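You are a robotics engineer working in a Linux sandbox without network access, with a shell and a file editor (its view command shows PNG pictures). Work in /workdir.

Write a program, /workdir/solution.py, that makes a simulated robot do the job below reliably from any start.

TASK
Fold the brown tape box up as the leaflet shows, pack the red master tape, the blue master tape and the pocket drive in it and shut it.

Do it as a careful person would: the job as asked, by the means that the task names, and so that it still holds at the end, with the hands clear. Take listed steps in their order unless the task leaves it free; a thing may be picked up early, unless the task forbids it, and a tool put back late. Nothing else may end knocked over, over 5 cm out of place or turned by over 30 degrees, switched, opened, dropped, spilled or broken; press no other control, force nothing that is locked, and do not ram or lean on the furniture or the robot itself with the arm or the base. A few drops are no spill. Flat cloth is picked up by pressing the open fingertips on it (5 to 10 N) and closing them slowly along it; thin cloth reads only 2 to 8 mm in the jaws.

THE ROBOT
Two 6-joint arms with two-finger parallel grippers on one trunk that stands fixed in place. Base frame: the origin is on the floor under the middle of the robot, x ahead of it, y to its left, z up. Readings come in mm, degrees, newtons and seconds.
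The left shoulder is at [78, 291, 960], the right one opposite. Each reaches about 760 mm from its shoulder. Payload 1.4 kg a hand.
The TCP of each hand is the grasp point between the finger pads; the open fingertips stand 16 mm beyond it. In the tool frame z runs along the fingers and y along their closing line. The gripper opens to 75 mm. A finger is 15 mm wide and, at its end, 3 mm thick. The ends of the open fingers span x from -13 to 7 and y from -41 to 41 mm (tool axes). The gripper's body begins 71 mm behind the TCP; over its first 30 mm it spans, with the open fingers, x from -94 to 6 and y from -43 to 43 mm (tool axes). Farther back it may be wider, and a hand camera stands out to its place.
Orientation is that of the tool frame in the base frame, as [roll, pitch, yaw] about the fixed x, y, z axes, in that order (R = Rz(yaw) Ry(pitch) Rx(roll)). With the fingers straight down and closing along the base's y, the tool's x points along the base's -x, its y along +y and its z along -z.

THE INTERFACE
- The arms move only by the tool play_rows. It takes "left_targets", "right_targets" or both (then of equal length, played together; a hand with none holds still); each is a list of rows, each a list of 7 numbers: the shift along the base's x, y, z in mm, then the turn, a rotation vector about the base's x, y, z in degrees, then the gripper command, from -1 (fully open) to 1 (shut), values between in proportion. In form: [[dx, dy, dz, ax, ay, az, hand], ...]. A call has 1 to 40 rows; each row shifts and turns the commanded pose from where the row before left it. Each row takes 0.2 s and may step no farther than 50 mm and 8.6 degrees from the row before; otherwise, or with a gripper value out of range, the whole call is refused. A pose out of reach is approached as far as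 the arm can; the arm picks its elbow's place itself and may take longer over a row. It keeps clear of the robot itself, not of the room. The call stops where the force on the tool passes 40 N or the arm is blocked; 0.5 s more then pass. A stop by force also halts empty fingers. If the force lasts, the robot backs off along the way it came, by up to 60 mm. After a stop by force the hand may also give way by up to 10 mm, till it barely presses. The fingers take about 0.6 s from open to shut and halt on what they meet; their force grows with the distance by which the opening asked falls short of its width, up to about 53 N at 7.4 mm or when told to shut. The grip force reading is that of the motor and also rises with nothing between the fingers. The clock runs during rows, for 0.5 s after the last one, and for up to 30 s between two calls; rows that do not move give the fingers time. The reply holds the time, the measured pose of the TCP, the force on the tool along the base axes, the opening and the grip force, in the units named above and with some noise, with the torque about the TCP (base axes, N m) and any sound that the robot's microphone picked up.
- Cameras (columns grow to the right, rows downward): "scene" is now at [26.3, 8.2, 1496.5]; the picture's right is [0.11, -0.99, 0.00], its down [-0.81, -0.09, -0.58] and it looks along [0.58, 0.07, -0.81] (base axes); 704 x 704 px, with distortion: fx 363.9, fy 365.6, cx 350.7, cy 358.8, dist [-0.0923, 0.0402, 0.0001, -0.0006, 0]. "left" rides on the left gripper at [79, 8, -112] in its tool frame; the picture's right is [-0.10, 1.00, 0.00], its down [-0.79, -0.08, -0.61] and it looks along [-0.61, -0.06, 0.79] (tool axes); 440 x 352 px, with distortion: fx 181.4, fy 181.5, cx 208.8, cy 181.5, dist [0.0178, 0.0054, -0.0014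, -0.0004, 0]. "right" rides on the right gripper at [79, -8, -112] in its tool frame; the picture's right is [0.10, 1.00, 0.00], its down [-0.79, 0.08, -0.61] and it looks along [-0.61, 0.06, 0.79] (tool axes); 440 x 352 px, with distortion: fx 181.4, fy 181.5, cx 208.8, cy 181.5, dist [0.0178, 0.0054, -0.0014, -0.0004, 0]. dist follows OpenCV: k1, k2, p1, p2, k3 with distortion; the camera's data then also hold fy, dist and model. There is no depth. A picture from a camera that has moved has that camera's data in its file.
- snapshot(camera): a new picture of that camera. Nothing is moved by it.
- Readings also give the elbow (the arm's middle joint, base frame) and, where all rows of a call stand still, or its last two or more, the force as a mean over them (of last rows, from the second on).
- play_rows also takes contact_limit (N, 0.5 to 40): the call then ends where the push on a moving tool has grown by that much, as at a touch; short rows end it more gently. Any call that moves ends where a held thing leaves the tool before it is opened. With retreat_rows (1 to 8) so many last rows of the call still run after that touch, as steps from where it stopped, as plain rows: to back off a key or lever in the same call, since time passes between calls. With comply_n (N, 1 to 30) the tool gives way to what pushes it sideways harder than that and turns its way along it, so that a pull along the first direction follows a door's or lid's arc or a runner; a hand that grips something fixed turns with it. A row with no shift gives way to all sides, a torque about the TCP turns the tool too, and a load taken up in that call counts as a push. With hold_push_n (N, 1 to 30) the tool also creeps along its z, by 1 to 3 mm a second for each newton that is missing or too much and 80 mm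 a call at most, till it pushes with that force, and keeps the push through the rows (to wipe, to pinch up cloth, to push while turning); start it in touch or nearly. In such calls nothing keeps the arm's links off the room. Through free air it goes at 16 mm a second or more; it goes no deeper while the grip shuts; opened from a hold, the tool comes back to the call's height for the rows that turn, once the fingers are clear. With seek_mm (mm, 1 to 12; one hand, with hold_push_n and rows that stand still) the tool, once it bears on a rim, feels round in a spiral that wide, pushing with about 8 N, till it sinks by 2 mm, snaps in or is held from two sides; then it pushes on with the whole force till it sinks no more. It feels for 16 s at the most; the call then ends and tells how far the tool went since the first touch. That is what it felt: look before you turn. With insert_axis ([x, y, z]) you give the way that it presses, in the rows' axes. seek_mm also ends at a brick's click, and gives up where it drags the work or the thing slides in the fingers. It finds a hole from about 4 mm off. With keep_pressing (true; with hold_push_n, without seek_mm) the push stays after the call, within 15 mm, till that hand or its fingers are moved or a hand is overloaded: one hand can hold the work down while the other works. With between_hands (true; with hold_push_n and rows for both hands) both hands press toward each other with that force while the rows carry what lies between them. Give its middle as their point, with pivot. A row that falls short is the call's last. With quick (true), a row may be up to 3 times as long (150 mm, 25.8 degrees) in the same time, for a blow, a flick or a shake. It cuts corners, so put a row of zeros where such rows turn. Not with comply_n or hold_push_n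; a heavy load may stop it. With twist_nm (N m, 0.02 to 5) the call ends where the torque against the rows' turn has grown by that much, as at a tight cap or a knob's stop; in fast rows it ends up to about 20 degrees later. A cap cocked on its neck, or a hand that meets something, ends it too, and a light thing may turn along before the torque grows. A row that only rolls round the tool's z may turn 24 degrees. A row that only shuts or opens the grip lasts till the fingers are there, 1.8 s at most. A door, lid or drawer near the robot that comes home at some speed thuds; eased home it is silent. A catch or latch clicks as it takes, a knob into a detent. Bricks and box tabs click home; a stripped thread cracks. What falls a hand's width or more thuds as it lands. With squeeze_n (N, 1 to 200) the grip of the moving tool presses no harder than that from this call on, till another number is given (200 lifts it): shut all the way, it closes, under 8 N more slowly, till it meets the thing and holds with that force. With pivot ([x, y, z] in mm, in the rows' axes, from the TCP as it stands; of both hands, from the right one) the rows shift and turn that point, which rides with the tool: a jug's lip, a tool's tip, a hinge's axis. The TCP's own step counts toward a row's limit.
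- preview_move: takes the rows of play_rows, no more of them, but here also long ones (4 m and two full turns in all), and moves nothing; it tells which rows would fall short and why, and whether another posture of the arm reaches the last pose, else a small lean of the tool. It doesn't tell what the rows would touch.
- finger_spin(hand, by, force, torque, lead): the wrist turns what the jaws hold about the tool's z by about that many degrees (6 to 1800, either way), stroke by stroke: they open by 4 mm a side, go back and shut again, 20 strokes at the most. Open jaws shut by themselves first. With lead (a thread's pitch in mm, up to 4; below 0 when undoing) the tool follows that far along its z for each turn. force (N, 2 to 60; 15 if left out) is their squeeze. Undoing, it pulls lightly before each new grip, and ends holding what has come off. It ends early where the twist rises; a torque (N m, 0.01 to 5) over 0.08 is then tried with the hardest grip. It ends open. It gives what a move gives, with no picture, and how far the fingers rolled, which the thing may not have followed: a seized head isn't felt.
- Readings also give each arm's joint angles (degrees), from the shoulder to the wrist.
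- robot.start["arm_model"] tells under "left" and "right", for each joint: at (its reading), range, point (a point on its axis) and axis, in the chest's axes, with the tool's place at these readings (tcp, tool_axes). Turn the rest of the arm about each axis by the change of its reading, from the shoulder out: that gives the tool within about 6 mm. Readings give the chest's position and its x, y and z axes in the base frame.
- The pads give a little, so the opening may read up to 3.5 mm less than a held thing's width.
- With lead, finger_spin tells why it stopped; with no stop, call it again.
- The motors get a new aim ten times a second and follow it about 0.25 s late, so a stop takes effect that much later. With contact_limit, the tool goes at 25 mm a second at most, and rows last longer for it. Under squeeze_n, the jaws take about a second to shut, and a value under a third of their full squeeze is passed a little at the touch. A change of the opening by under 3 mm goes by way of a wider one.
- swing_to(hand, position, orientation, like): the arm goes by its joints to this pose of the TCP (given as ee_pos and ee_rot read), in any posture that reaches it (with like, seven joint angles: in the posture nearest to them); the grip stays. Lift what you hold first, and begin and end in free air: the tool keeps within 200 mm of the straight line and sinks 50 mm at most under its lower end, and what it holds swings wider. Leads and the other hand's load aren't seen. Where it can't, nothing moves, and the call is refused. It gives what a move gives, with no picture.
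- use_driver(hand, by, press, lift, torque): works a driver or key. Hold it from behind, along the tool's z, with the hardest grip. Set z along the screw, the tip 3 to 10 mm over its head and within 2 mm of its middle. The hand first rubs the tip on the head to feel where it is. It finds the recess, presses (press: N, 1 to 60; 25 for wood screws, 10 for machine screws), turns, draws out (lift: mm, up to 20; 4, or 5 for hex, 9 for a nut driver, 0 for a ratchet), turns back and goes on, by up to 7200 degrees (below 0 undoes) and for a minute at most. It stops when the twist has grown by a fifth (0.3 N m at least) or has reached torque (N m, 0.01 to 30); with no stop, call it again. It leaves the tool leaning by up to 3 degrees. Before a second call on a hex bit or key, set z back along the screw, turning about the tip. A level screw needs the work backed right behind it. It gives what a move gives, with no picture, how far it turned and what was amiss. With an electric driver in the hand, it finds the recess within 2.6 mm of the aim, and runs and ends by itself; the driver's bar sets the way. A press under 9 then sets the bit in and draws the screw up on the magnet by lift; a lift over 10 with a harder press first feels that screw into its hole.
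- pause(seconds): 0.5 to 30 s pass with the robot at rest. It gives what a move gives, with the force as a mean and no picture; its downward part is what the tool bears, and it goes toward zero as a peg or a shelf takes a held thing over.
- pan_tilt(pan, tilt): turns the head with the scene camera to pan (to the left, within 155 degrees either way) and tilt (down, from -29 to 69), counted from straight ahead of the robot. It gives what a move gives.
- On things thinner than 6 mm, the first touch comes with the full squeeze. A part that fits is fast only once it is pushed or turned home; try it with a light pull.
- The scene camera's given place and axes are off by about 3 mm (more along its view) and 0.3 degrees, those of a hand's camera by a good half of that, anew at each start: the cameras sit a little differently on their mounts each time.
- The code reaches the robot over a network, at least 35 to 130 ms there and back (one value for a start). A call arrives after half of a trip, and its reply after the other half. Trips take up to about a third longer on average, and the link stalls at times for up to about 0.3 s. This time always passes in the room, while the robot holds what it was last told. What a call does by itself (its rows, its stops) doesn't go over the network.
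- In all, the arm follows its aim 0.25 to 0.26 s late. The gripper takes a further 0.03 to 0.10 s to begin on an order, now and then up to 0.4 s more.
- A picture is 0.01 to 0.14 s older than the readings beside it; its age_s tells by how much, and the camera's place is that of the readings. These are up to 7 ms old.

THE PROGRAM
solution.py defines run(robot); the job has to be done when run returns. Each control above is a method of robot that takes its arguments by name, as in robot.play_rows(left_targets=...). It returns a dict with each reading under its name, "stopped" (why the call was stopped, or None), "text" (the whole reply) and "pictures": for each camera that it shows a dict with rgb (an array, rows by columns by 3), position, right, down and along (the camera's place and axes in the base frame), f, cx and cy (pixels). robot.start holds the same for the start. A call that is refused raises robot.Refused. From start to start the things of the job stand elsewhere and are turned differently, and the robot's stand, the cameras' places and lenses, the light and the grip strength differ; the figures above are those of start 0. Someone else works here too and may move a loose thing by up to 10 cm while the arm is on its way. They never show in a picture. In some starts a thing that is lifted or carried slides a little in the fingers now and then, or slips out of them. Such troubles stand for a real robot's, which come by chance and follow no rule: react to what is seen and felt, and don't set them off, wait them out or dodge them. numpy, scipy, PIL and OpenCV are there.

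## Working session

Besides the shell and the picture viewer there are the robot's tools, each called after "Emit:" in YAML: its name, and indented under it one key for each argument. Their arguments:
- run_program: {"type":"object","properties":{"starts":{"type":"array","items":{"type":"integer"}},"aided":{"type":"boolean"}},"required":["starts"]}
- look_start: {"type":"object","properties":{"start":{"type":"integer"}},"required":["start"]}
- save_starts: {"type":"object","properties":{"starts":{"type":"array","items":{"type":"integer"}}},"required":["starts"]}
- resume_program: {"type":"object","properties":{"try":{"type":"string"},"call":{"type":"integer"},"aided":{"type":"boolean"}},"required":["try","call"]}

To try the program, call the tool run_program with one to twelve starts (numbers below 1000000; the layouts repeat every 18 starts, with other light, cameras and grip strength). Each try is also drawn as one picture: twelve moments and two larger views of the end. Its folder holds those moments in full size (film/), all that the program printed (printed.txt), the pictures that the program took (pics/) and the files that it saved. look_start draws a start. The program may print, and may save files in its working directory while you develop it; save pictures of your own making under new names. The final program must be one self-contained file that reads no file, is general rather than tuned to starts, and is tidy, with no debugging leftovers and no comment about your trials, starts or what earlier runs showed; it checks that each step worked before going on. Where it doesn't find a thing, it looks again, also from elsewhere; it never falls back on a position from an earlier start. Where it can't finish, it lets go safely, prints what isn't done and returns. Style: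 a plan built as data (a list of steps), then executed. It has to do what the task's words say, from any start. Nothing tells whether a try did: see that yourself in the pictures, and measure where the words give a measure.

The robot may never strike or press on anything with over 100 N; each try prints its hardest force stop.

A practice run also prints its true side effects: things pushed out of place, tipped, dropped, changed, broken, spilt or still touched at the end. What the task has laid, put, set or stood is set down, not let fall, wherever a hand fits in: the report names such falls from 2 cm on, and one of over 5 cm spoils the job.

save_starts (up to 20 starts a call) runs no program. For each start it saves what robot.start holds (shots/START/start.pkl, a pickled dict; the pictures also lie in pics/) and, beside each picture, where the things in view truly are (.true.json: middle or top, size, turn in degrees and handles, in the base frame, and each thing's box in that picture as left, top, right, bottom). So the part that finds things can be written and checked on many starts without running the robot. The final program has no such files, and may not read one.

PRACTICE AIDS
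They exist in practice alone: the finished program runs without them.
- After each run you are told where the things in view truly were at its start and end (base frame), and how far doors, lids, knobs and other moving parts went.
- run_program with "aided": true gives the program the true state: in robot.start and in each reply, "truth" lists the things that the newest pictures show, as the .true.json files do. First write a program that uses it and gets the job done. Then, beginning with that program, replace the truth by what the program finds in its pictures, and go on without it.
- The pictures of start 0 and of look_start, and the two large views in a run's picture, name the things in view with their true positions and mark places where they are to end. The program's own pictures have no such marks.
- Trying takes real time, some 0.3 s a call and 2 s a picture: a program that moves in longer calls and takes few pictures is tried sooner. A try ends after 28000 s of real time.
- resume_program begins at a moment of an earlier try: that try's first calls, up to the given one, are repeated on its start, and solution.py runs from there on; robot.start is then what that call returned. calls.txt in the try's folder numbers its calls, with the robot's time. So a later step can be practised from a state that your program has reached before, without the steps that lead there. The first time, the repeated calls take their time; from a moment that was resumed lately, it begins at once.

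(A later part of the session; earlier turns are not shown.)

```bash
cd /workdir; cat src/p5_job.py src/p6_fold.py
```

```text
# ---------------------------------------------------------------- what is known of the scene

class Job:
    """The robot, and where the box and the things are."""

    def __init__(self, robot):
        self.rig = Rig(robot)
        self.eyes = Eyes(self.rig)
        self.items, self.packed, self.desk_edge = {}, [], None
        self.misled = {name: [] for name in ITEMS}

    @property
    def box(self):
        return self.eyes.box

    def overview(self, guesses=({},)):
        """Finds the box with the head's camera, the hands out of the way."""
        self.rig.park(*HANDS)
        for amount in (0.3, 1.0):
            view = self.eyes.take("scene")
            self.eyes.doubt(amount, "scene")
            found = self.eyes.locate(view, guesses)
            check(self, view, found, guesses, 'overview')  # DEV
            if found:
                return view
        raise Trouble("the box is not to be seen")

    def find_items(self):
        """Finds the things that are not yet packed."""
        names = [name for name in ITEMS if name not in self.packed]
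        view = self.overview()
        for name, (score, pose) in self.eyes.items(view, names, self.items, self.misled).items():
            self.items[name] = pose
            check_item(self, view, name, score, self.items[name])  # DEV
            if score < 0.3:
                raise Trouble("the %s is not to be seen" % name)

    def look(self, camera, guesses=({},)):
        """Brings the box's pose and the arm's errors up to date with a camera's picture."""
        view = self.eyes.take(camera)
        for amount in (0.2, 1.0):
            self.eyes.doubt(amount, camera)
            found = self.eyes.fit(view, guesses)
            check(self, view, found, guesses)  # DEV
            if found:
                return
        raise Trouble("the box is not where it was")

    def approach(self, hand, aim, guesses=({},), height=75.0, cameras=None):
        """Takes a hand to the goal that aim gives, and looks, until the box is seen where it was taken to be."""
        for _ in range(3):
            goal = aim()
            self.rig.travel(height, **{hand: goal})
            for camera in cameras or [hand]:
                self.look(camera, guesses)
            if np.linalg.norm(aim().place - goal.place) < 15:
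                return
        raise Trouble("the box does not keep still")

    def station(self, purpose):
        """The pose of the box at which the hands reach what they have to, with the box well on the desk."""
        edge = self.desk_edge
        near = max(310, edge + 16)
        return vec(*{"far side": (max(395, edge + 60), 140, 18),
                     "near side": (near + 80, 130, 22),
                     "walls": (max(402, edge + 60), 128, 12 if edge < 175 else 6 if edge < 275 else 0),
                     "far wing": (max(388, edge + 80), 20, 8),
                     "near wing": (near + 138, 5, 12),
                     "flap": (max(410, edge + 90), 10, 4),
                     "packing": (max(400, edge + 70), 15, 0)}[purpose])


def survey(job):
    """Finds the desk, the box and the things, and learns the arms' errors from the hands' views of the blank."""
    job.desk_edge = job.eyes.desk_edge(job.overview())
    say('desk', job.desk_edge)  # DEV
    for height, spin in ((140, 0), (100, 80)):
        job.rig.travel(**{hand: Goal(vec(340, y, TABLE + height), rz(-side_of(hand) * spin) @ DOWN, OPEN)
                          for hand, y in (("left", 230), ("right", -70))})
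        for hand in HANDS:
            job.look(hand)
    job.find_items()


# ---------------------------------------------------------------- pressing and sliding

def press_down(goal, force):
    """Sinks gently from above a goal and builds up a push."""
    return [goal.but(place=goal.place + 12 * Z, pace=16.0), goal.but(pace=6.0), goal.but(force=-force * Z, rows=4)]


def lift_off(rig, hand, height=30.0):
    goal = rig.goal[hand].eased()
    rig.go(hand, goal, goal.but(place=goal.place + 8 * Z, rows=1), goal.but(place=goal.place + height * Z, rows=1, pace=25.0))


def slide(rig, hand, goal, shift, push, grip):
    """Presses the fingertips on a flat thing and drags it along; grip is the share of the push that friction takes."""
    pulling = goal.but(force=push * (grip * unit(shift) - Z), rows=2)
    end = pulling.but(place=goal.place + shift, pace=9.0)
    rig.go(hand, *press_down(goal, push), pulling, end, end.but(rows=2))
    tell(JOB, hand, 'slid', Frame(vec(0, 0, TABLE), np.eye(3)))  # DEV
    rig.go(hand, end.but(place=vec(*rig.where(hand)[:2], goal.place[2]), force=-push * Z, rows=2))
    lift_off(rig, hand)


def fingertips_on(rig, hand, spot, elbow):
    """The shut fingertips on a spot, the hand leaning as far as it has to in order to reach it."""
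    outward = atan2d(*(spot - shoulder(hand))[1::-1])
    leaning = [Goal(spot, rz(outward) @ ry(-lean) @ rz(-90 * side_of(hand)) @ DOWN, 0) for lean in range(0, 51, 5)]
    return next((goal for goal in leaning if rig.reaches(hand, goal, elbow)), leaning[-1])


def hold_down(job, hand, y, push, lean):
    """Presses the shut fingertips on the box, the hand leaning away from the other one."""
    goal = lambda height: Goal(job.box.at(0, y, height), job.box.axes @ rx(-side_of(hand) * lean) @ DOWN, 0)
    job.approach(hand, lambda: goal(70))
    job.rig.go(hand, *press_down(goal(1), push))


def bring_box(job, pose, good=lambda: False):
    """Slides the box toward a pose until it is there or otherwise lies well."""
    for _ in range(7):
        if good() or np.all(np.abs(job.eyes.pose - pose) < (9, 14, 3.5)):
            return
        if not shift_box(job, pose):
            drag_box(job, pose)
        job.overview()
        say('  moved', REC.angles())  # DEV
    raise Trouble("the box would not slide into place")


def shift_box(job, pose):
    """Takes the box by a standing wall and slides it to a pose; says whether there was a wall within reach."""
    rig, eyes = job.rig, job.eyes

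    def way(grip):
        _, x, y, spin = grip
        start = eyes.pose
        count = int(max(2, np.linalg.norm(pose[:2] - start[:2]) / 40, abs(pose[2] - start[2]) / 6))
        return [Goal(frame.at(x, y, 30), frame.axes @ rz(spin) @ DOWN, 0, pace=16.0)
                for frame in map(on_table, np.linspace(start, pose, count + 1))]
    grips = [(hand, 0, -94, 0) for hand in HANDS[::-1] if eyes.angle("inner wall") > 75]
    grips += [(hand, side * 92, y, spin) for side, name in ((1, "far side"), (-1, "near side")) if eyes.angle(name) > 70
              for hand in HANDS for y in (30, 0, 55, -40) for spin in (-90, 90)]
    grip = next((grip for grip in grips if all(rig.reaches(grip[0], goal, 8) and goal.place[0] > 255 for goal in way(grip))), None)
    if grip is None:
        return False
    hand, over = grip[0], lambda goal: goal.but(place=goal.place + 45 * Z, opening=40)
    job.approach(hand, lambda: over(way(grip)[0]))
    path = way(grip)
    rig.go(hand, over(path[0]), path[0].but(opening=40), path[0], path[0].but(rows=3), *path[1:], path[-1].but(rows=2))
    rig.go(hand, path[-1].but(opening=40, rows=2), over(path[-1]))
    eyes.moved(pose, 8.0)
    return True


def drag_box(job, pose):
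    """Presses on the base and drags the box some way toward a pose."""
    goal = lambda height: fingertips_on(job.rig, "left", job.box.at(0, 55, height), 25)
    job.approach("left", lambda: goal(70))
    shift = on_table(pose).at(0, 55) - job.box.at(0, 55)
    slide(job.rig, "left", goal(1), shift * min(1.0, 130 / np.linalg.norm(shift)), 7.0, 0.55)
    job.eyes.moved(spread=30.0)


# ---------------------------------------------------------------- folding panels up

PUSH, SEAT, STEEP = 20.0, 13.0, 52.0
PINCHES = {"far side": ((91.5, 10, 0), 51.5, -90), "near side": ((-91.5, -10, 180), 51.5, -90),
           "far wing": ((86.5, 255, 0), 43.5, -90), "near wing": ((-86.5, 255, 180), 43.5, -90),
           "flap": ((-20, 331, 90), 40.0, 0)}


class Pinch:
    """Folds a panel with one hand: one fingertip presses the card inside the crease, the other takes the panel's edge."""

    def __init__(self, job, crease):
        self.job, self.rig, self.hand, self.crease = job, job.rig, "left", crease
        self.spot, self.span, self.spin = PINCHES[crease]

    def goal(self, inset, tilt, width, order, push=0.0, inward=0.0, outer=0.0, height=0.0, box=None, **timing):
        """The inner fingertip stands inset from the crease; the hand leans inward by tilt."""
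        box = box or self.job.box
        frame, upright = box.child(*self.spot), box.axes @ rz(self.spin) @ DOWN
        out, along = frame.axes[:, 0], frame.axes[:, 1]
        tips = [fingertip(side * np.sign(upright[:, 1] @ out), width) for side in (-1, 1)]
        return Goal(frame.at(-inset, 0, height), turn(-tilt * along) @ upright, order, tips[0],
                    [(tips[0], -push * Z - inward * out), (tips[1], -outer * Z)], **timing)

    def lookout(self, angle):
        """From where the hand's camera tells best how steep the panel stands."""
        return self.goal(15 if angle < STEEP else 60, 0, OPEN, OPEN, height=72)

    def lean(self, box):
        """How far the hand can lean in a stroke with the box at a place; 0 if it cannot work there."""
        can = lambda inset, tilt, width, push: self.rig.exerts(self.hand, self.goal(inset, tilt, width, width, push, box=box))
        if not all(can(inset, -3, OPEN, push) for inset in (19, 50) for push in (0, PUSH)):
            return 0.0
        return next((tilt for tilt in np.arange(53, 26, -2.0) if can(21, tilt, 50, 12) and can(50, min(tilt, 35), 30, PUSH + 2)), 0.0)

    def station(self):
        """The pose of the box for this panel, far enough from the robot's body to leave some room for slipping."""
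        poses = [self.job.station(self.crease) + shift * X for shift in range(0, 61, 4)]
        return next((pose for pose in poses if self.lean(on_table(pose - 14 * X))), poses[0])

    def well_placed(self, station):
        box = self.job.box
        on_desk = box.child(*self.spot).origin[0] > self.job.desk_edge + 4
        return on_desk and self.lean(box) >= max(27, self.lean(on_table(station)) - 6)

    def width_for(self, inset, bend, tilt):
        """The opening at which the outer finger holds the panel at an angle, by its edge or, farther on, by its face."""
        if bend <= 90 + tilt:
            return self.span * cosd(bend - tilt) + inset * cosd(tilt) + 1.5 * sind(bend - 2 * tilt)
        return (inset * sind(bend) + 1.5 * cosd(bend) + 1.5) / sind(bend - tilt)

    def stroke(self, angle, final, press):
        """Bends a panel on from the angle at which it stands; gives the angles at which it may stand afterwards."""
        inset = min(22 + angle / 2, self.span + 1, OPEN - 6 - self.span * cosd(angle) - 6 * np.clip((angle - 15) / 30, 0, 1))
        seat, tilt = self.goal(inset, -3, OPEN, OPEN), self.lean(self.job.box)
        self.rig.aim(self.hand, seat.but(place=seat.place + 72 * Z), seat.but(place=seat.place + 28 * Z, pace=16.0),
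                     seat.but(place=seat.place + 14 * Z, pace=7.0), squeeze=200)
        self.rig.go(self.hand, seat.but(pace=5.0), self.goal(inset, -3, OPEN, OPEN, SEAT, outer=4.0 * (angle < 8), rows=3))
        self.seated = (self.job.box.child(*self.spot).local(self.rig.where(self.hand, seat.point)) + inset * X).round().astype(int)  # DEV
        if angle < STEEP:
            outcomes = self.lift(angle, inset, tilt)
        else:
            tilt = min(tilt, 35.0)
            outcomes = self.press_over(angle, inset, tilt, final, press)
        self.leave(inset, tilt)
        return outcomes

    def lift(self, angle, inset, tilt):
        """Squeezes a low panel's edge lightly and raises it by leaning the hand; the jaws follow it as it comes up."""
        rig, hand, way = self.rig, self.hand, []
        order = max(6.0, self.width_for(inset, 148, tilt))
        shut = self.goal(inset, -3, inset + self.span * cosd(angle), order, SEAT, 1, 3.0 * (angle < 8))
        rig.goal[hand] = rig.goal[hand].but(opening=order)
        rig.go(hand, shut.but(rows=3), shut.but(rows=1), squeeze=11)
        w0 = rig.width(hand)  # DEV
        for lean in np.linspace(-3, tilt, 2 + int(tilt / 8)):
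            bend = lean + np.degrees(np.arcsin(min(0.96, sind(angle) + inset / self.span * sind(lean))))
            way.append(self.goal(inset, lean, self.width_for(inset, bend, lean), order, np.interp(lean, (10, 40), (18, 12)), 1, pace=6.8))
        rig.go(hand, way[0].but(rows=2), *way[1:], way[-1].but(rows=3), squeeze=12 if angle < 10 else 10)
        held = rig.width(hand) > order + 6
        if held or angle > 20:
            rig.go(hand, way[-1].but(rows=10))
        rig.goal[hand] = self.goal(inset, tilt, rig.width(hand), rig.width(hand), 10)
        say('  lift from %.0f tilt %.0f: w %.0f>%.0f' % (angle, tilt, w0, rig.width(hand)), self.seated, REC.angles())  # DEV
        if rig.width(hand) > order + 6:
            bend = tilt + max(10, np.degrees(np.arccos(min(1, (rig.width(hand) + 4) / self.span))))
            return 0.6 * (bend - 13) + vec(0, -8, 8)
        return vec(angle + 4, angle + 14, 72) if angle > 15 else vec(angle + 4, angle + 14)

    def press_over(self, angle, inset, tilt, final, press):
        """Pushes a steep panel over to final degrees with the outer finger, which may then press it on down by itself."""
        rig, hand, way = self.rig, self.hand, []
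        for bend in np.r_[np.linspace(angle + 10, 75 + tilt, 5), np.linspace(90 + tilt, final, 4)]:
            lean = np.clip(bend - 65, 0, tilt)
            width = min(OPEN, self.width_for(inset, bend, lean))
            way.append(self.goal(inset, lean, width, width - 1, PUSH - 2, 4, pace=7.0))
        for bend, lean in ((146, 20), (154, 10), (160, 2))[:3 * bool(press)]:
            x, z = (0.65 * self.span * vec(cosd(bend), sind(bend)) - width * vec(cosd(lean), sind(lean))) + (0, 3)
            way.append(self.goal(-x, lean, width, width, 0, 0.25 * press, press, z, pace=7.0, rows=3))
        rig.go(hand, *way)
        rig.go(hand, way[-1].but(rows=22))
        say('  over from %.0f w %.0f/%.0f' % (angle, rig.width(hand), way[-1].opening), rig.force(hand).round(), REC.angles())  # DEV
        return vec(max(angle, 82), angle, 95)

    def leave(self, inset, tilt):
        """Opens the jaws as the hand comes upright, so that the panel springs back freely."""
        self.rig.go(self.hand, self.goal(inset, tilt / 2, OPEN, OPEN, 6.0, rows=6, pace=11.0),
                    self.goal(inset, 0, OPEN, OPEN, rows=2, pace=14.0), self.goal(inset, -3, OPEN, OPEN, height=9),
                    self.goal(inset, -3, OPEN, OPEN, height=72), squeeze=200)


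def fold_panel(job, crease, target, final, press):
    """Bends a panel over, stroke by stroke and in the end to final degrees, until it stays at an angle when let go."""
    pinch, eyes = Pinch(job, crease), job.eyes
    station, outcomes, full_strokes = pinch.station(), [max(0.0, eyes.angle(crease))], 0
    for _ in range(24):
        bring_box(job, station, lambda: pinch.well_placed(station))
        job.approach(pinch.hand, lambda: pinch.lookout(outcomes[0]), [{crease: angle} for angle in outcomes], cameras=("scene", pinch.hand))
        angle = max(0.0, eyes.angle(crease))
        if angle >= target - 3 * max(0, full_strokes - 1):
            return
        outcomes = [angle]
        if pinch.lean(job.box):
            try:
                outcomes = pinch.stroke(angle, final + 3 * min(2, full_strokes), press)
                full_strokes += angle >= STEEP
            except Stopped as error:
                say('  stopped', str(error)[20:70], REC.angles())  # DEV
                outcomes = np.arange(angle, 90, 12.0)
            eyes.moved()
    raise Trouble("the %s does not stay up" % crease)


def fold_ears(job):
    bring_box(job, job.station("walls"))
    hold_down(job, "right", -190, 12, 42)
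    for end, which, target in ((1, "back", 164), (-1, "front", 152)):
        for side, where in ((1, "far"), (-1, "near")):
            fold_ear(job, "%s %s ear" % (where, which), side, end, target)
    lift_off(job.rig, "right", 50)


def fold_ear(job, crease, side, end, target):
    """Grips an ear and turns it round its crease; side and end are the signs of its x and y."""
    rig, hand = job.rig, "left"
    sense, arm = side * end, 46.0 if side > 0 or end > 0 else 34.0

    def goal(angle, opening, height=28.0):
        place = vec(side * 92, end * 93.5, height) + rz(sense * angle) @ Y * end * arm
        return Goal(job.box.at(*place), job.box.axes @ rz(sense * (angle - 90)) @ DOWN, opening, pace=16.0)
    start, rest = job.eyes.angle(crease) - 4, 0.63 * (target - 15)
    if start > 60:
        return
    first = next((angle for angle in np.arange(start, 90, 3.0) if rig.reaches(hand, goal(angle, 0))), None)
    if first is None:
        raise Trouble("the %s is out of reach" % crease)
    wide = min(OPEN, 36 + first - start)
    job.approach(hand, lambda: goal(first, wide, 72))
    rig.go(hand, goal(first, wide, 72), goal(first, wide))
    rig.go(hand, goal(first, 0).but(rows=3), *[goal(angle, 0) for angle in np.linspace(first, target, 15)], goal(target, 0).but(rows=14))
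    say('  ear %.0f' % first, rig.width(hand), REC.angles())  # DEV
    rig.go(hand, *[goal(angle, 0) for angle in np.linspace(target, rest + 4, 5)[1:]], goal(rest, 26).but(rows=2), goal(rest, 26, 72).but(pace=25.0))
    job.eyes.folded(crease, rest, 5.0)
    job.eyes.moved(spread=2.0)


# ---------------------------------------------------------------- the front wall

FLEX = 0.3      # mm that a fingertip gives way for each newton, unseen by the readings


def follow(job, hand, goals, gain=0.15, most=8.0, sideways=1.0):
    """Goes through goals one call at a time and adds force where the hand lags behind."""
    rig, extra = job.rig, np.zeros(3)
    for goal in goals:
        for _ in range(3):
            rig.go(hand, goal.but(force=goal.force + extra))
            lag = (goal.place + FLEX * (goal.force + extra) - rig.where(hand, goal.point)) * vec(sideways, sideways, 1)
            tell(job, hand, 'f%s' % (job.box.axes.T @ extra)[1:].round())  # DEV
            extra = np.clip(extra + gain * lag, -most, most)
            if np.linalg.norm(lag) < 7:
                break


FRONT_LOCKED = {"front wall": 90, "wall top": 90, "inner wall": 90, "near front ear": 90, "far front ear": 90}
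FRONT_SPRUNG = {"front wall": 50, "wall top": 30, "inner wall": 48}


def fold_front(job):
    """Stands the front wall up and rolls the inner wall down over the ears until its tabs lock."""
    rig, eyes = job.rig, job.eyes
    if eyes.angle("front wall") > 75:
        return
    bring_box(job, job.station("walls"))
    flat = eyes.angle("front wall") < 20
    if flat:
        raise_front(job)
    hold_square(job)
    try:
        (stand_front if flat else catch_front)(job)
        roll_front(job)
        press_front(job)
        rig.go("left", rig.goal["left"].but(opening=OPEN, rows=2), squeeze=200)
        lift_off(rig, "left", 70)
    finally:
        eyes.moved()
        job.overview([FRONT_LOCKED, FRONT_SPRUNG])
    if eyes.angle("front wall") < 75:
        raise Trouble("the inner wall did not lock")


def hold_square(job):
    """One left fingertip holds the base down while the other finger holds the near side upright, as a stop for the front wall."""
    def goal(height, width, push=0.0, **timing):
        axes = job.box.axes @ rx(-18) @ rz(-90) @ DOWN
        inner = fingertip(np.sign(axes[:, 1] @ job.box.axes[:, 0]), width)
        return Goal(job.box.at(-35, 45, height), axes, width, inner, [(inner, -push * Z)], **timing)
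    job.approach("left", lambda: goal(72, OPEN))
    job.rig.go("left", goal(72, OPEN), goal(12, OPEN, pace=16.0), goal(1, OPEN, pace=6.0), goal(1, OPEN, 20, rows=4))
    job.rig.go("left", goal(1, 58, 20, rows=4).but(opening=46), goal(1, 58, 20, rows=3).but(opening=46), squeeze=8)
    tell(job, 'left', 'square')  # DEV


def raise_front(job):
    """The left hand lifts the box by an ear so that the right one gets under the inner wall."""
    rig = job.rig
    grip = lambda height, opening, roll=0: Goal(job.box.at(-64, -95.5, height), job.box.axes @ ry(roll) @ DOWN, opening)
    under = lambda y, z: Goal(job.box.at(-10, y, z), job.box.axes @ rx(52) @ DOWN, 0, pace=16.0)
    job.approach("right", lambda: under(-222, 60))
    job.approach("left", lambda: grip(72, 36))
    rig.move(left=[grip(28, 36), grip(28, 0).but(rows=3), grip(58, 0, 9).but(pace=10.0)], right=[under(-222, 9)])
    tell(job, 'left', 'lifted')  # DEV
    rig.go("right", under(-188, 12).but(pace=9.0))
    tell(job, 'right', 'under')  # DEV
    rig.go("left", grip(44, 0, 5).but(pace=8.0), grip(44, 30, 5).but(rows=2), grip(84, 30))
    job.eyes.folded("front wall", 4, 5.0)
    job.eyes.moved()


def pushing_front(job, wall, direction, lean, width, force, lever=40.0, slant=0.0):
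    """The inner fingertip on the inner wall, which points along direction, with the front wall at the angle wall."""
    along = lambda angle: vec(0, -cosd(angle), sind(angle))
    point = fingertip(1, width + 3)
    place = vec(-10, -97, 1.5) + 51 * along(wall) + 2.5 * along(wall + min(90, 1.5 * (direction - wall))) + lever * along(direction)
    return Goal(job.box.at(*(place - 3 * along(direction + 90))), job.box.axes @ rx(lean) @ DOWN, width, point,
                [(point, force * job.box.axes @ along(direction + 90 + slant))], pace=12.0)


def stand_front(job):
    """Raises the front wall, with the inner wall, from beneath."""
    job.rig.go("right", *[pushing_front(job, angle, angle, lean, width, 3, 38) for angle, lean, width in
                          ((8, 52, 0), (20, 52, 0), (32, 48, 0), (44, 42, 0), (56, 35, 10), (68, 35, 30), (80, 35, 50), (92, 35, 62))])
    tell(job, 'right', 'up')  # DEV
    follow(job, "right", [pushing_front(job, 90, 115, 30, 62, 6.5, 36), pushing_front(job, 90, 135, 24, 60, 7.5, 32, 10)], sideways=0.5)


def catch_front(job):
    """Pushes a front wall that has sprung back upright again."""
    wall = job.eyes.angle("front wall")
    direction = wall + job.eyes.angle("wall top") + job.eyes.angle("inner wall")
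    first = pushing_front(job, wall, direction - 25, 30, 62, 0, 36)
    job.approach("right", lambda: first.but(place=first.place + 30 * Z), height=100.0)
    job.rig.go("right", first)
    follow(job, "right", [pushing_front(job, wall + (90 - wall) * share, direction + (150 - direction) * share, 30 - 10 * share, 62, 6.5, 36)
                          for share in (0.0, 0.35, 0.7, 1.0)], sideways=0.5)


def roll_front(job):
    """Presses the inner wall over and down, then shuts the jaws on both walls and rocks them until the tabs drop into their slots."""
    rig, box = job.rig, job.box
    follow(job, "right", [pushing_front(job, 90, direction, lean, width, 8, lever, slant) for direction, lean, width, lever, slant in
                          ((155, 18, 56, 30, 20), (172, 12, 54, 29, 8), (188, 9, 52, 32, -8))], sideways=0.5)

    def closing(width, height, push, lean):
        outer, inner = fingertip(-1, width), fingertip(1, width)
        return Goal(box.at(-10, -99, height), box.axes @ rx(lean) @ DOWN, width, outer, [(inner, -push * Z), (outer, 2 * box.axes @ Y)], pace=8.0)
    follow(job, "right", [closing(*stage) for stage in ((44, 38, 8, 8), (35, 24, 8, 5), (28, 14, 5, 2), (20, 10, 3, 0))], sideways=0.0)
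    shut, clicks = closing(9, 10, 0, 0).but(opening=0), rig.clicks
    for _ in range(4):
        rig.go("right", shut.but(rows=3), shut.but(rows=5), squeeze=200)
        tell(job, 'right', 'shut')  # DEV
        if rig.clicks > clicks:
            break
        for lean in (-6, -12, 6):
            rig.go("right", closing(9, 10, 0, lean).but(opening=0, force=-8 * Z, rows=4), squeeze=24)
    rig.go("right", shut.but(rows=3), squeeze=10)
    loose = shut.eased().about(TIP).but(opening=26)
    rig.go("right", loose, loose.but(place=loose.place + 70 * Z, pace=25.0, rows=1), squeeze=200)
    tell(job, 'right', 'off')  # DEV


def press_front(job):
    """Presses the inner wall home with the flank of the shut fingers."""
    goal = lambda height: Goal(job.box.at(-10, -81, height), job.box.axes @ rx(48) @ DOWN, 0)
    job.rig.go("right", goal(80), goal(58).but(pace=10.0), goal(48).but(pace=5.0), goal(48).but(force=job.box.axes @ vec(0, -4, -24), rows=5))
    tell(job, 'right', 'top')  # DEV
    lift_off(job.rig, "right", 35)
```

```bash
cd /workdir; cat src/p7_items.py src/p8_lid.py src/p9_plan.py src/zz_dev.py; cat dev/mk.sh dev/ed.py dev/dry.py
```

```text
# ---------------------------------------------------------------- the things to pack

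GRIP_HEIGHT = 6.0
SPARE_SPOTS = [vec(x, y) for x in range(300, 470, 20) for y in range(-230, -500, -20)]


def grasp_of(job, name):
    """The grasp of a thing from above that the right hand can take, if any."""
    x, y, yaw = job.items[name]
    grasps = [Goal(vec(x, y, TABLE + GRIP_HEIGHT), rz(wrap(yaw, 180) + spin) @ DOWN, OPEN) for spin in (0, -180, 180)]
    return next((goal for goal in grasps if x > 265 and job.rig.reaches("right", goal, 8)), None)


def spare_spot(job, name):
    """A free place on the desk, well within the right hand's reach."""
    others = [pose[:2] for other, pose in job.items.items() if other != name and other not in job.packed]

    def merit(spot):
        room = min([np.linalg.norm(spot - other) for other in others] + [125, 50 + gap_to_box(job, spot)])
        return room - 0.08 * np.linalg.norm(spot - job.items[name][:2])
    return max((spot for spot in SPARE_SPOTS if spot[0] > job.desk_edge + 65), key=merit)


def gap_to_box(job, spot):
    """How far a spot lies outside the flat blank's bounds."""
    x, y, _ = job.box.local(vec(*spot[:2], TABLE))
    return np.hypot(max(abs(x) - 143, 0), max(-208 - y, y - 371, 0))


def in_the_way(job, name):
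    x, y, _ = job.items[name]
    return gap_to_box(job, (x, y)) < 62 or not grasp_of(job, name) or (y > -175 and abs(x - job.station("walls")[0]) < 215)


def sight(job, name, goal):
    """Hovers over a thing and looks; says whether it lies where it was taken to be."""
    job.rig.travel(right=goal.but(place=vec(*goal.place[:2], TABLE + 75)))
    view, expected = job.eyes.take("right"), job.items[name]
    score, pose = job.eyes.refine(view, name, expected, 32.0)
    check_item(job, view, name, score, pose)  # DEV
    if score < 0.33:
        job.misled[name].append(expected)
        job.find_items()
        return False
    job.items[name] = pose
    return np.linalg.norm(pose[:2] - expected[:2]) < 20


def drag_item(job, name):
    """Presses a fingertip on a thing that is too far or too near to be grasped and draws it toward a free place."""
    def touch():
        spot = vec(*job.items[name][:2], TABLE + THICK)
        return Goal(spot, ry(12) @ DOWN, 0) if spot[0] < 300 else fingertips_on(job.rig, "right", spot, 15)
    if sight(job, name, touch().but(opening=OPEN)):
        shift = vec(*(spare_spot(job, name) - job.items[name][:2]), 0)
        start = touch().but(place=touch().place - 8 * unit(shift))
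        job.rig.go("right", start.but(place=start.place + 35 * Z, rows=3))
        slide(job.rig, "right", start, shift * min(1.0, 150 / np.linalg.norm(shift)), 15.0, 0.45)
        job.find_items()
        say('  dragged', name, job.items[name].round())  # DEV


def pick_up(job, name):
    """Grasps a thing and lifts it a little; says whether that was done."""
    rig, grasp = job.rig, grasp_of(job, name)
    if grasp is None:
        drag_item(job, name)
        return False
    grasp = sight(job, name, grasp) and grasp_of(job, name)
    if not grasp:
        return False
    rig.aim("right", grasp.but(place=grasp.place + 36 * Z), grasp.but(place=grasp.place + 20 * Z, pace=8.0))
    rig.go("right", grasp.but(pace=8.0), grasp.but(rows=1))
    shut = grasp.but(opening=0)
    rig.go("right", shut, shut.but(rows=4))
    tell(job, 'right', 'grasp')  # DEV
    if abs(rig.width("right") - ITEMS[name][1] + 1) > 5:
        rig.go("right", grasp.but(rows=3), grasp.but(place=grasp.place + 40 * Z))
        job.find_items()
        return False
    rig.carrying = True
    rig.go("right", shut.but(place=grasp.place + 24 * Z, pace=10.0))
    return True


def set_down(job, name, goal):
    rig, loose = job.rig, goal.but(opening=ITEMS[name][1] + 7)
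    rig.go("right", goal.but(place=goal.place + 10 * Z, pace=14.0), goal.but(pace=6.0), goal.but(force=-1.0 * Z, rows=2))
    tell(job, 'right', 'put')  # DEV
    rig.carrying = False
    rig.go("right", loose.but(rows=3), loose.but(place=goal.place + 66 * Z, pace=14.0))


def clear_desk(job):
    """Puts the things that lie on the blank, or where it will be worked on, aside."""
    for _ in range(12):
        names = [name for name in ITEMS if in_the_way(job, name)]
        if not names:
            return
        name = min(names, key=lambda name: job.items[name][0])
        if pick_up(job, name):
            goal = Goal(vec(*spare_spot(job, name), TABLE + GRIP_HEIGHT), DOWN, 0)
            job.rig.travel(30.0, right=goal.but(place=goal.place + 24 * Z))
            set_down(job, name, goal)
            job.find_items()
    raise Trouble("the things could not be put aside")


def pack(job, name, x, y, spin):
    """Lays a thing at its place in the box."""
    bring_box(job, job.station("packing"))
    job.find_items()
    if not any(pick_up(job, name) for _ in range(8)):
        raise Trouble("the %s could not be picked up" % name)
    put = lambda height: Goal(job.box.at(x, y, height), job.box.axes @ rz(spin) @ DOWN, 0)
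    job.approach("right", lambda: put(74), height=74.0)
    job.rig.go("right", put(74))
    set_down(job, name, put(CARD + GRIP_HEIGHT))
    job.packed.append(name)
    job.eyes.moved(spread=2.0)


# ---------------------------------------------------------------- the lid

def shut_lid(job):
    rig = job.rig
    bring_box(job, job.station("packing"))
    clamp = lambda height, opening: Goal(job.box.at(0, -94, height), job.box.axes @ DOWN, opening, pace=16.0)
    job.approach("right", lambda: clamp(75, 30))
    rig.go("right", clamp(75, 30), clamp(32, 30), clamp(32, 0).but(rows=3), clamp(32, 0).but(force=-6 * Z, rows=3), squeeze=16)
    tell(job, 'right', 'clamp')  # DEV

    def by_flap(angle, opening, height=18.0):
        return Goal(job.box.at(*(vec(-20, 96, 1.5) + rx(angle) @ vec(0, 232, height))), job.box.axes @ rx(0.85 * angle + 8) @ DOWN, opening, pace=20.0)
    job.approach("left", lambda: by_flap(0, 34, 65))
    box = job.box
    rig.go("left", by_flap(0, 34), by_flap(0, 0).but(rows=3), *[by_flap(angle, 0) for angle in (10, 20, 30, 42, 55)], by_flap(55, 0).but(rows=12))
    tell(job, 'left', 'flap up')  # DEV
    rig.go("left", *[by_flap(angle, 0) for angle in (42, 30, 20)], by_flap(20, 34).but(rows=2), by_flap(20, 34, 65))
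    tell(job, 'left', 'flap off')  # DEV

    def pushing(hinge, lever, angle, lean, force, gap=0.0):
        along, normal = vec(0, cosd(angle), sind(angle)), vec(0, -sind(angle), cosd(angle))
        return Goal(box.at(*(vec(-10, *hinge) + lever * along - (4 + gap) * normal)), box.axes @ rx(-lean) @ DOWN, 0, TIP,
                    [(TIP, force * box.axes @ normal)], pace=20.0)
    low, top = (96, 1.5), (96, 52.5)
    rig.go("left", pushing(low, 275, 32, 30, 0), pushing(low, 270, 7, 60, 0), pushing(low, 205, 8, 60, 0))
    tell(job, 'left', 'under')  # DEV
    rig.go("left", *[pushing(low, 205, angle, lean, 1) for angle, lean in ((20, 60), (35, 60), (50, 55), (65, 50), (80, 45), (92, 40))])
    tell(job, 'left', 'up')  # DEV
    rig.go("left", *[pushing(top, 155, angle, lean, 1.5) for angle, lean in ((105, 35), (118, 30))])
    tell(job, 'left', '118')  # DEV
    rig.go("right", clamp(32, 30).but(rows=3), clamp(66, 30), Goal(box.at(0, -190, 80), box.axes @ rx(30) @ DOWN, 0), squeeze=200)
    for angle in (135, 150, 160, 167, 171, 175, 180):
        rig.go("left", pushing(top, 155, angle, (180 - angle) / 2, 1.5))
        tell(job, 'left', 'down')  # DEV
        if angle in (160, 171): keep(job, job.eyes.take('right'), tag='lid')  # DEV
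    for force in (6, 12, 20):
        rig.go("left", pushing(top, 155, 180, 0, force).but(rows=8))
        tell(job, 'left', 'press')  # DEV
    keep(job, job.eyes.take('right'), tag='lid')  # DEV
    lift_off(rig, "left", 60)
    tell(job, 'left', 'off')  # DEV
    keep(job, job.eyes.take('right'), tag='lid')  # DEV
    for crease in ("back wall", "lid"):
        job.eyes.folded(crease, 90, 2.0)
    job.overview()


# ---------------------------------------------------------------- the plan

PLAN = [
    ("find the box and the things", survey),
    ("put the things aside", clear_desk),
    ("fold up the far side", fold_panel, "far side", 83, 136, 20),
    ("fold up the near side", fold_panel, "near side", 81, 136, 20),
    ("fold in the ears", fold_ears),
    ("roll and lock the front wall", fold_front),
    ("fold up the far wing", fold_panel, "far wing", 85, 158, 0),
    ("fold up the near wing", fold_panel, "near wing", 85, 158, 0),
    ("fold up the flap", fold_panel, "flap", 98, 138, 15),
    ("pack the pocket drive", pack, "pocket drive", 0, 49, 0),
    ("pack the red tape", pack, "red tape", 36, -28, 90),
    ("pack the blue tape", pack, "blue tape", -36, -28, 90),
    ("shut the lid", shut_lid),
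]
ATTEMPTS = 3


def attempt(job, action, arguments):
    """Does one step; after a trouble it clears the hands, looks anew and tries again. Gives the last trouble, if any."""
    trouble = None
    for _ in range(ATTEMPTS):
        try:
            if trouble:
                job.rig.back_off()
                job.overview()
            action(job, *arguments)
            return None
        except (Trouble, job.rig.robot.Refused) as error:
            trouble = error
            print("trouble:", error)
            say('TROUBLE', str(error)[:150], REC.angles())  # DEV
    return trouble


def run(robot):
    job = Job(robot)
    globals()['JOB'] = job  # DEV
    for index, (title, action, *arguments) in enumerate(PLAN):
        say('=====', title, 't=%.0f' % job.rig.reading['time'], REC.angles())  # DEV
        trouble = attempt(job, action, arguments)
        if trouble and GO_ON: continue  # DEV
        if trouble:
            job.rig.back_off()
            print("Not done: %s (%s)." % ("; ".join(step[0] for step in PLAN[index:]), trouble))
            return
    print("The box is folded, packed and shut.")


# ================================================================ DEV
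import pickle, time, os, glob, traceback
np.set_printoptions(suppress=True, precision=1, linewidth=220)
CAL={'left':vec(0.04,0.14,0.42,2.73,0.65,1.93,0.03,0.23,0.31,22.4,.6,2.7),'right':vec(-0.15,-0.11,-0.79,1.62,0.16,1.13,0.03,0.25,0.72,8.9,.4,2.1)}
NAMES={'right side':'far side','left side':'near side','right front ear':'far front ear','left front ear':'near front ear','right back ear':'far back ear','left back ear':'near back ear','right lid wing':'far wing','left lid wing':'near wing','lid flap':'flap'}
SHORT={'far side':'fS','near side':'nS','far front ear':'fFE','near front ear':'nFE','far back ear':'fBE','near back ear':'nBE','far wing':'fW','near wing':'nW','flap':'fl','front wall':'FW','wall top':'WT','inner wall':'IW','back wall':'BW','lid':'lid'}
class Rec:
    def __init__(s,r,n0=0):
        s._r=r; s.start=r.start; s.Refused=r.Refused; s.n0=n0; s.log=[('start',{},{k:v for k,v in r.start.items() if k!='pictures'})]; s.f=open('log.txt','w'); s.truth={}; s.told={}; s.views=[]; s.items=[]; s.fresh=set(); s.see(r.start)
    def see(s,o):
        T=o.get('truth') or []
        if T: s.fresh=set(); s.items=[t for t in T if 'box' not in t['name']] or s.items
        for t in T:
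            n=t['name'].replace('brown tape box','').strip(); n=NAMES.get(n,n); s.truth[n]=t; s.fresh.add(n)
    def __getattr__(s,n):
        def f(**k):
            t0=time.time(); o=getattr(s._r,n)(**k); o['wall']=time.time()-t0; s.log.append((n,k,{a:b for a,b in o.items() if a!='pictures'})); s.see(o); return o
        return f
    def n(s): return s.n0+len(s.log)-1
    def p(s,*a): print('#%d'%s.n(),*a,file=s.f,flush=True)
    def save(s): s.p('wall %.0f'%sum(l[2].get('wall',0) for l in s.log),'sim',max(l[2].get('time') or 0 for l in s.log)); pickle.dump(s.log,open('log.pkl','wb')); DRY or [pickle.dump(s.views[i:i+20],open('views%02d.pkl'%(i//20),'wb')) for i in range(0,len(s.views),20)]
    def angles(s):
        b=s.truth.get('')
        if not b or 'centre' not in b: return ''
        
        t='box(%d,%d,%d)%d/%d '%(*b['centre'][:2],b['centre'][2]-751,b['yaw'],b['tilt']);old,s.lastbox=s.__dict__.get('lastbox'),t
        return (t if t!=old else '')+' '.join('%s=%.0f'%(SHORT[k],t['now']) for k,t in s.truth.items() if k in SHORT and k in s.fresh and s.news(k,t))
    def news(s,k,t):
        if abs(t.get('now',0)-s.told.get(k,0))<1.5: return False
        s.told[k]=t.get('now',0);return True
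REC=None
try: RUN=int(os.path.basename(os.getcwd())[:3]);START=int(os.getcwd().split('start')[-1])
except ValueError: RUN=START=0
def say(*a): REC.p(*a)
def tell(job,hand,tag='',frame=None):
    rig=job.rig;f=frame or job.box;g=rig.goal[hand]
    say(tag,hand[0],'want',f.local(g.place).round().astype(int),'is',f.local(rig.where(hand,g.point)).round().astype(int),'F',(f.axes.T@rig.force(hand)).round().astype(int),'w%.0f'%rig.width(hand),REC.angles(),[l[:60] for l in rig.reading['text'].split('\n') if not l.startswith(('left','right','time','chest','head','stop'))] or '')
AIMS=False;DRY=False;GO_ON=False;OVERRIDE=False;STOP=99
def keep(job,view,**k):
    if not DRY: REC.views.append(dict(n=REC.n(),cam=view.camera,pic=view.picture,joints=view.joints,openings=view.openings,laden=view.laden,state=job.eyes.state.copy(),cov=job.eyes.covariance.astype('f'),truth={n:t['now'] if 'now' in t else (t.get('centre'),t.get('yaw')) for n,t in REC.truth.items()},items=REC.items,**k))
def check(job,view,found,guesses,tag=''):
    tag=tag or next(iter(guesses[0]),'');E=job.eyes;keep(job,view,found=found,tag=tag,guesses=guesses,prior=job.eyes.before);b=REC.truth.get('');L=getattr(E,'last',((0,0),0,0));txt=''
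    if b:
        d=E.pose-vec(*b['centre'][:2],b['yaw']);bad={n:t['now'] for n,t in REC.truth.items() if n in SHORT and 'now' in t and n in REC.fresh and abs(E.angle(n)-t['now'])>(3 if n==tag else 9)}
        txt='d%s '%d+' '.join('%s:%.0f/%.0f'%(SHORT[n],E.angle(n),a) for n,a in bad.items())
        if OVERRIDE:
            for n,a in bad.items():
                if abs(E.angle(n)-a)>6 and (n!=tag or OVERRIDE>1): E.folded(n,a,2.)
            if OVERRIDE>1 and np.abs(d).max()>22: E.state[:3]-=d
    if (tag in CREASES and view.camera!='scene' and (not b or tag in bad)) or not found or (b and (set(bad)-{tag} or np.abs(d).max()>9)) or min(L[0])<.6: say('look',view.camera[0],'' if found else 'FAILED',tag,'%.0f'%E.angle(tag) if tag in CREASES else '','%.2f %.2f s%.0f n%d'%(*L[0],L[1],L[2]),txt)
def check_item(job,view,name,score,pose):
    keep(job,view,item=name,score=score,pose=pose);T=[t for t in REC.items if ('drive' in t['name'])==('drive' in name)];e=''
    if T: t=min(T,key=lambda t:np.hypot(*(pose[:2]-t['centre'][:2])));e=np.r_[pose[:2]-t['centre'][:2],wrap(pose[2]-t['yaw'],180)]
    if view.camera!='scene' or score<.48 or (T and np.abs(e).max()>11): say('item',view.camera[0],name,'%.2f'%score,pose.round(),e)
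def safe(f):
    def g(*a,**k):
        try: f(*a,**k)
        except Exception: say('HOOK',traceback.format_exc()[-200:])
    return g
check,check_item,tell=safe(check),safe(check_item),safe(tell)
real_run=run
def run(robot):
    global REC
    REC=Rec(robot);del PLAN[STOP:]
    try: real_run(REC)
    except Exception: say('Traceback '+traceback.format_exc()[-900:])
    finally: say('END',REC.angles());REC.save()
_doubt=Eyes.doubt
def doubt(self,*a): _doubt(self,*a);self.before=(self.state.copy(),self.covariance.astype('f'))
Eyes.doubt=doubt
#!/bin/bash
# mk.sh 'python overrides'
cd /workdir/src; cat p[0-9]*.py zz_dev.py > ../solution.py; echo "$1" >> ../solution.py; python3 -m py_compile ../solution.py
def sub(f,a,b,n=1):
    s=open(f).read(); assert a in s,(f,a); open(f,'w').write(s.replace(a,b,n))
def between(f,a,b,new):
    s=open(f).read(); i=s.index(a); j=s.index(b,i) if b else len(s); open(f,'w').write(s[:i]+new+s[j:])
S='/workdir/src/';C=S+'p1_core.py';R=S+'p2_rig.py';B=S+'p3_box.py';Ey=S+'p4_eyes.py';J=S+'p5_job.py';F=S+'p6_fold.py';I=S+'p7_items.py';L=S+'p8_lid.py';P=S+'p9_plan.py';D=S+'zz_dev.py'
import pickle,json,os,sys,types,numpy as np
os.makedirs('/tmp/dry',exist_ok=True);os.chdir('/tmp/dry')
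EDGE={9:150,**{s:200 for s in(1,2,8,11,12,14)},4:250,16:250,6:350,17:350}
def one(S):
    M=types.ModuleType('sol');G=M.__dict__
    exec(compile(open('/workdir/solution.py').read(),'solution.py','exec'),G);vec=G['vec']
    T=json.load(open(f'/workdir/shots/{S}/pics/000_scene.true.json'))['things']
    b=[t for t in T if t['name']=='brown tape box'][0];its=sorted([t for t in T if 'box' not in t['name']],key=lambda t:'drive' not in t['name'])
    W=dict(pose=vec(*b['centre'][:2],b['yaw']),items={n:vec(*t['centre'][:2],t['yaw']) for n,t in zip(G['ITEMS'],its)},held=None,ang={});notes=[]
    for n in G['ITEMS']: W['items'].setdefault(n,vec(500,-200,0))
    class Mock:
        class Refused(Exception):pass
        def __init__(s):
            s.start=pickle.load(open(f'/workdir/shots/{S}/start.pkl','rb'))
            s.P={h:list(G['forward'](h,np.array(s.start[h+'_joint angles'])[[0,1,3,4,5,6]])[:2]) for h in('left','right')};s.o=dict(s.start,stopped=None,text='')
        def play_rows(s,**k):
            o=dict(s.o)
            for h in('left','right'):
                rows=k.get(h+'_targets') or []
                for r in rows:
                    assert len(rows)<=40 and np.linalg.norm(r[:3])<=50 and np.linalg.norm(r[3:6])<=8.6 and abs(r[6])<=1,r
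                    s.P[h]=[s.P[h][0]+r[:3],G['turn'](r[3:6])@s.P[h][1]];q,e=G['inverse'](h,*s.P[h])
                    o[h+'_joint angles']=[*q[:2],0,*q[2:]];o[h+'_grip_width']=37.5*(1-r[6])
                    if h=='right' and r[6]==1 and W['held']: o[h+'_grip_width']=G['ITEMS'][W['held']][1]
            o['time']+=.2*max(len(k.get(h+'_targets') or []) for h in('left','right'))+.6;s.o=o;return dict(o)
        def swing_to(s,hand,position,orientation,like=None):
            s.P[hand]=[np.array(position),G['Rotation'].from_euler('xyz',orientation,degrees=True).as_matrix()];return s.play_rows(**{hand+'_targets':[[0]*6+[1-s.o[hand+'_grip_width']/37.5]]})
        def pause(s,seconds):s.o['time']+=seconds;return dict(s.o)
        def pan_tilt(s,**k):return dict(s.o)
        def snapshot(s,camera):return dict(pictures={camera:s.start['pictures'][camera]},time=s.o['time'])
    E=G['Eyes']
    def fit(s,v,g=({},),**k):
        s.state[:3]=W['pose']
        for crease,a in g[0].items(): s.folded(crease,W['ang'].get(crease,a))
        return True
    E.fit=E.locate=fit;E.take=lambda s,c:types.SimpleNamespace(camera=c);E.desk_edge=lambda s,v:EDGE.get(S,300)
    om=E.moved
    def moved(s,pose=None,spread=4):
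        if pose is not None: W['pose']=pose.copy()
    E.moved=moved
    E.items=lambda s,v,names,*a,**k:{n:(.6,W['items'][n].copy()) for n in names}
    def refine(s,v,n,*a,**k):
        if v.camera=='right': W['held']=n
        return .6,W['items'][n].copy()
    E.refine=refine
    def wrapf(name,after,holder=None):
        f=getattr(holder,name) if holder else G[name]
        def g(*a,**k): r=f(*a,**k);after(*a,**k);return r
        setattr(holder,name,g) if holder else G.__setitem__(name,g)
    def slid(rig,hand,goal,shift,*a):
        if hand=='left': notes.append('dragbox');W['pose'][:2]+=shift[:2]
        else: W['items'][W['held']][:2]+=shift[:2];notes.append('drag')
        W['held']=None
    def put(job,n,goal,*a): W['items'][n]=vec(*goal.place[:2],0);W['held']=None;notes.append('put')
    def stroked(p,a,*_):
        c=[n for n,v in G['PINCHES'].items() if v[0]==p.spot][0];W['ang'][c]=5 if a<2 else 22 if a<15 else 40 if a<30 else 65 if a<55 else 98
        if a<2: notes.append('%s:%d'%(G['SHORT'][c],p.lean(p.job.box)))
    wrapf('slide',slid);wrapf('set_down',put);wrapf('stroke',stroked,G['Pinch'])
    o_at=G['Rig'].order_for;seen={}
    def order_for(self,hand,goal):
        r=o_at(self,hand,goal);q=self.wanted[hand];p,R=G['true_pose'](hand,q,self.errors[hand]);e=np.linalg.norm(G['turn_of'](R@goal.axes.T));d=np.linalg.norm(p+R@goal.point-goal.place)
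        if (e>3 or d>2) and goal.place[2]<815:
            f=sys._getframe();st=[]
            while f: st.append(f.f_code.co_name);f=f.f_back
            key=[n for n in st if n not in('order_for','orders_for','play','move','go','travel','approach','follow','g','<genexpr>')][0]+':'+hand[0];seen[key]=np.maximum(seen.get(key,0),(round(e),round(d)))
        return r
    G['Rig'].order_for=order_for;G['DRY']=True;G['print']=lambda *a,**k:print(*a,**k) if 'file' in k else None
    G['check']=G['check_item']=G['keep']=lambda *a,**k:None
    if os.path.exists('/workdir/dev/dry_more.py'): exec(open('/workdir/dev/dry_more.py').read(),dict(G=G,W=W,E=E))
    G['run'](Mock());t=open('log.txt').read()
    print(S,t[t.index('Traceback'):] if 'Traceback' in t else t.splitlines()[-1].split('sim')[1][:4],*notes,{k:v.tolist() for k,v in seen.items()},*{l.split(' ',1)[1] for l in t.splitlines() if 'TROUBLE' in l})
for S in map(int,sys.argv[1:]) if sys.argv[1:] else range(18): one(S)
```

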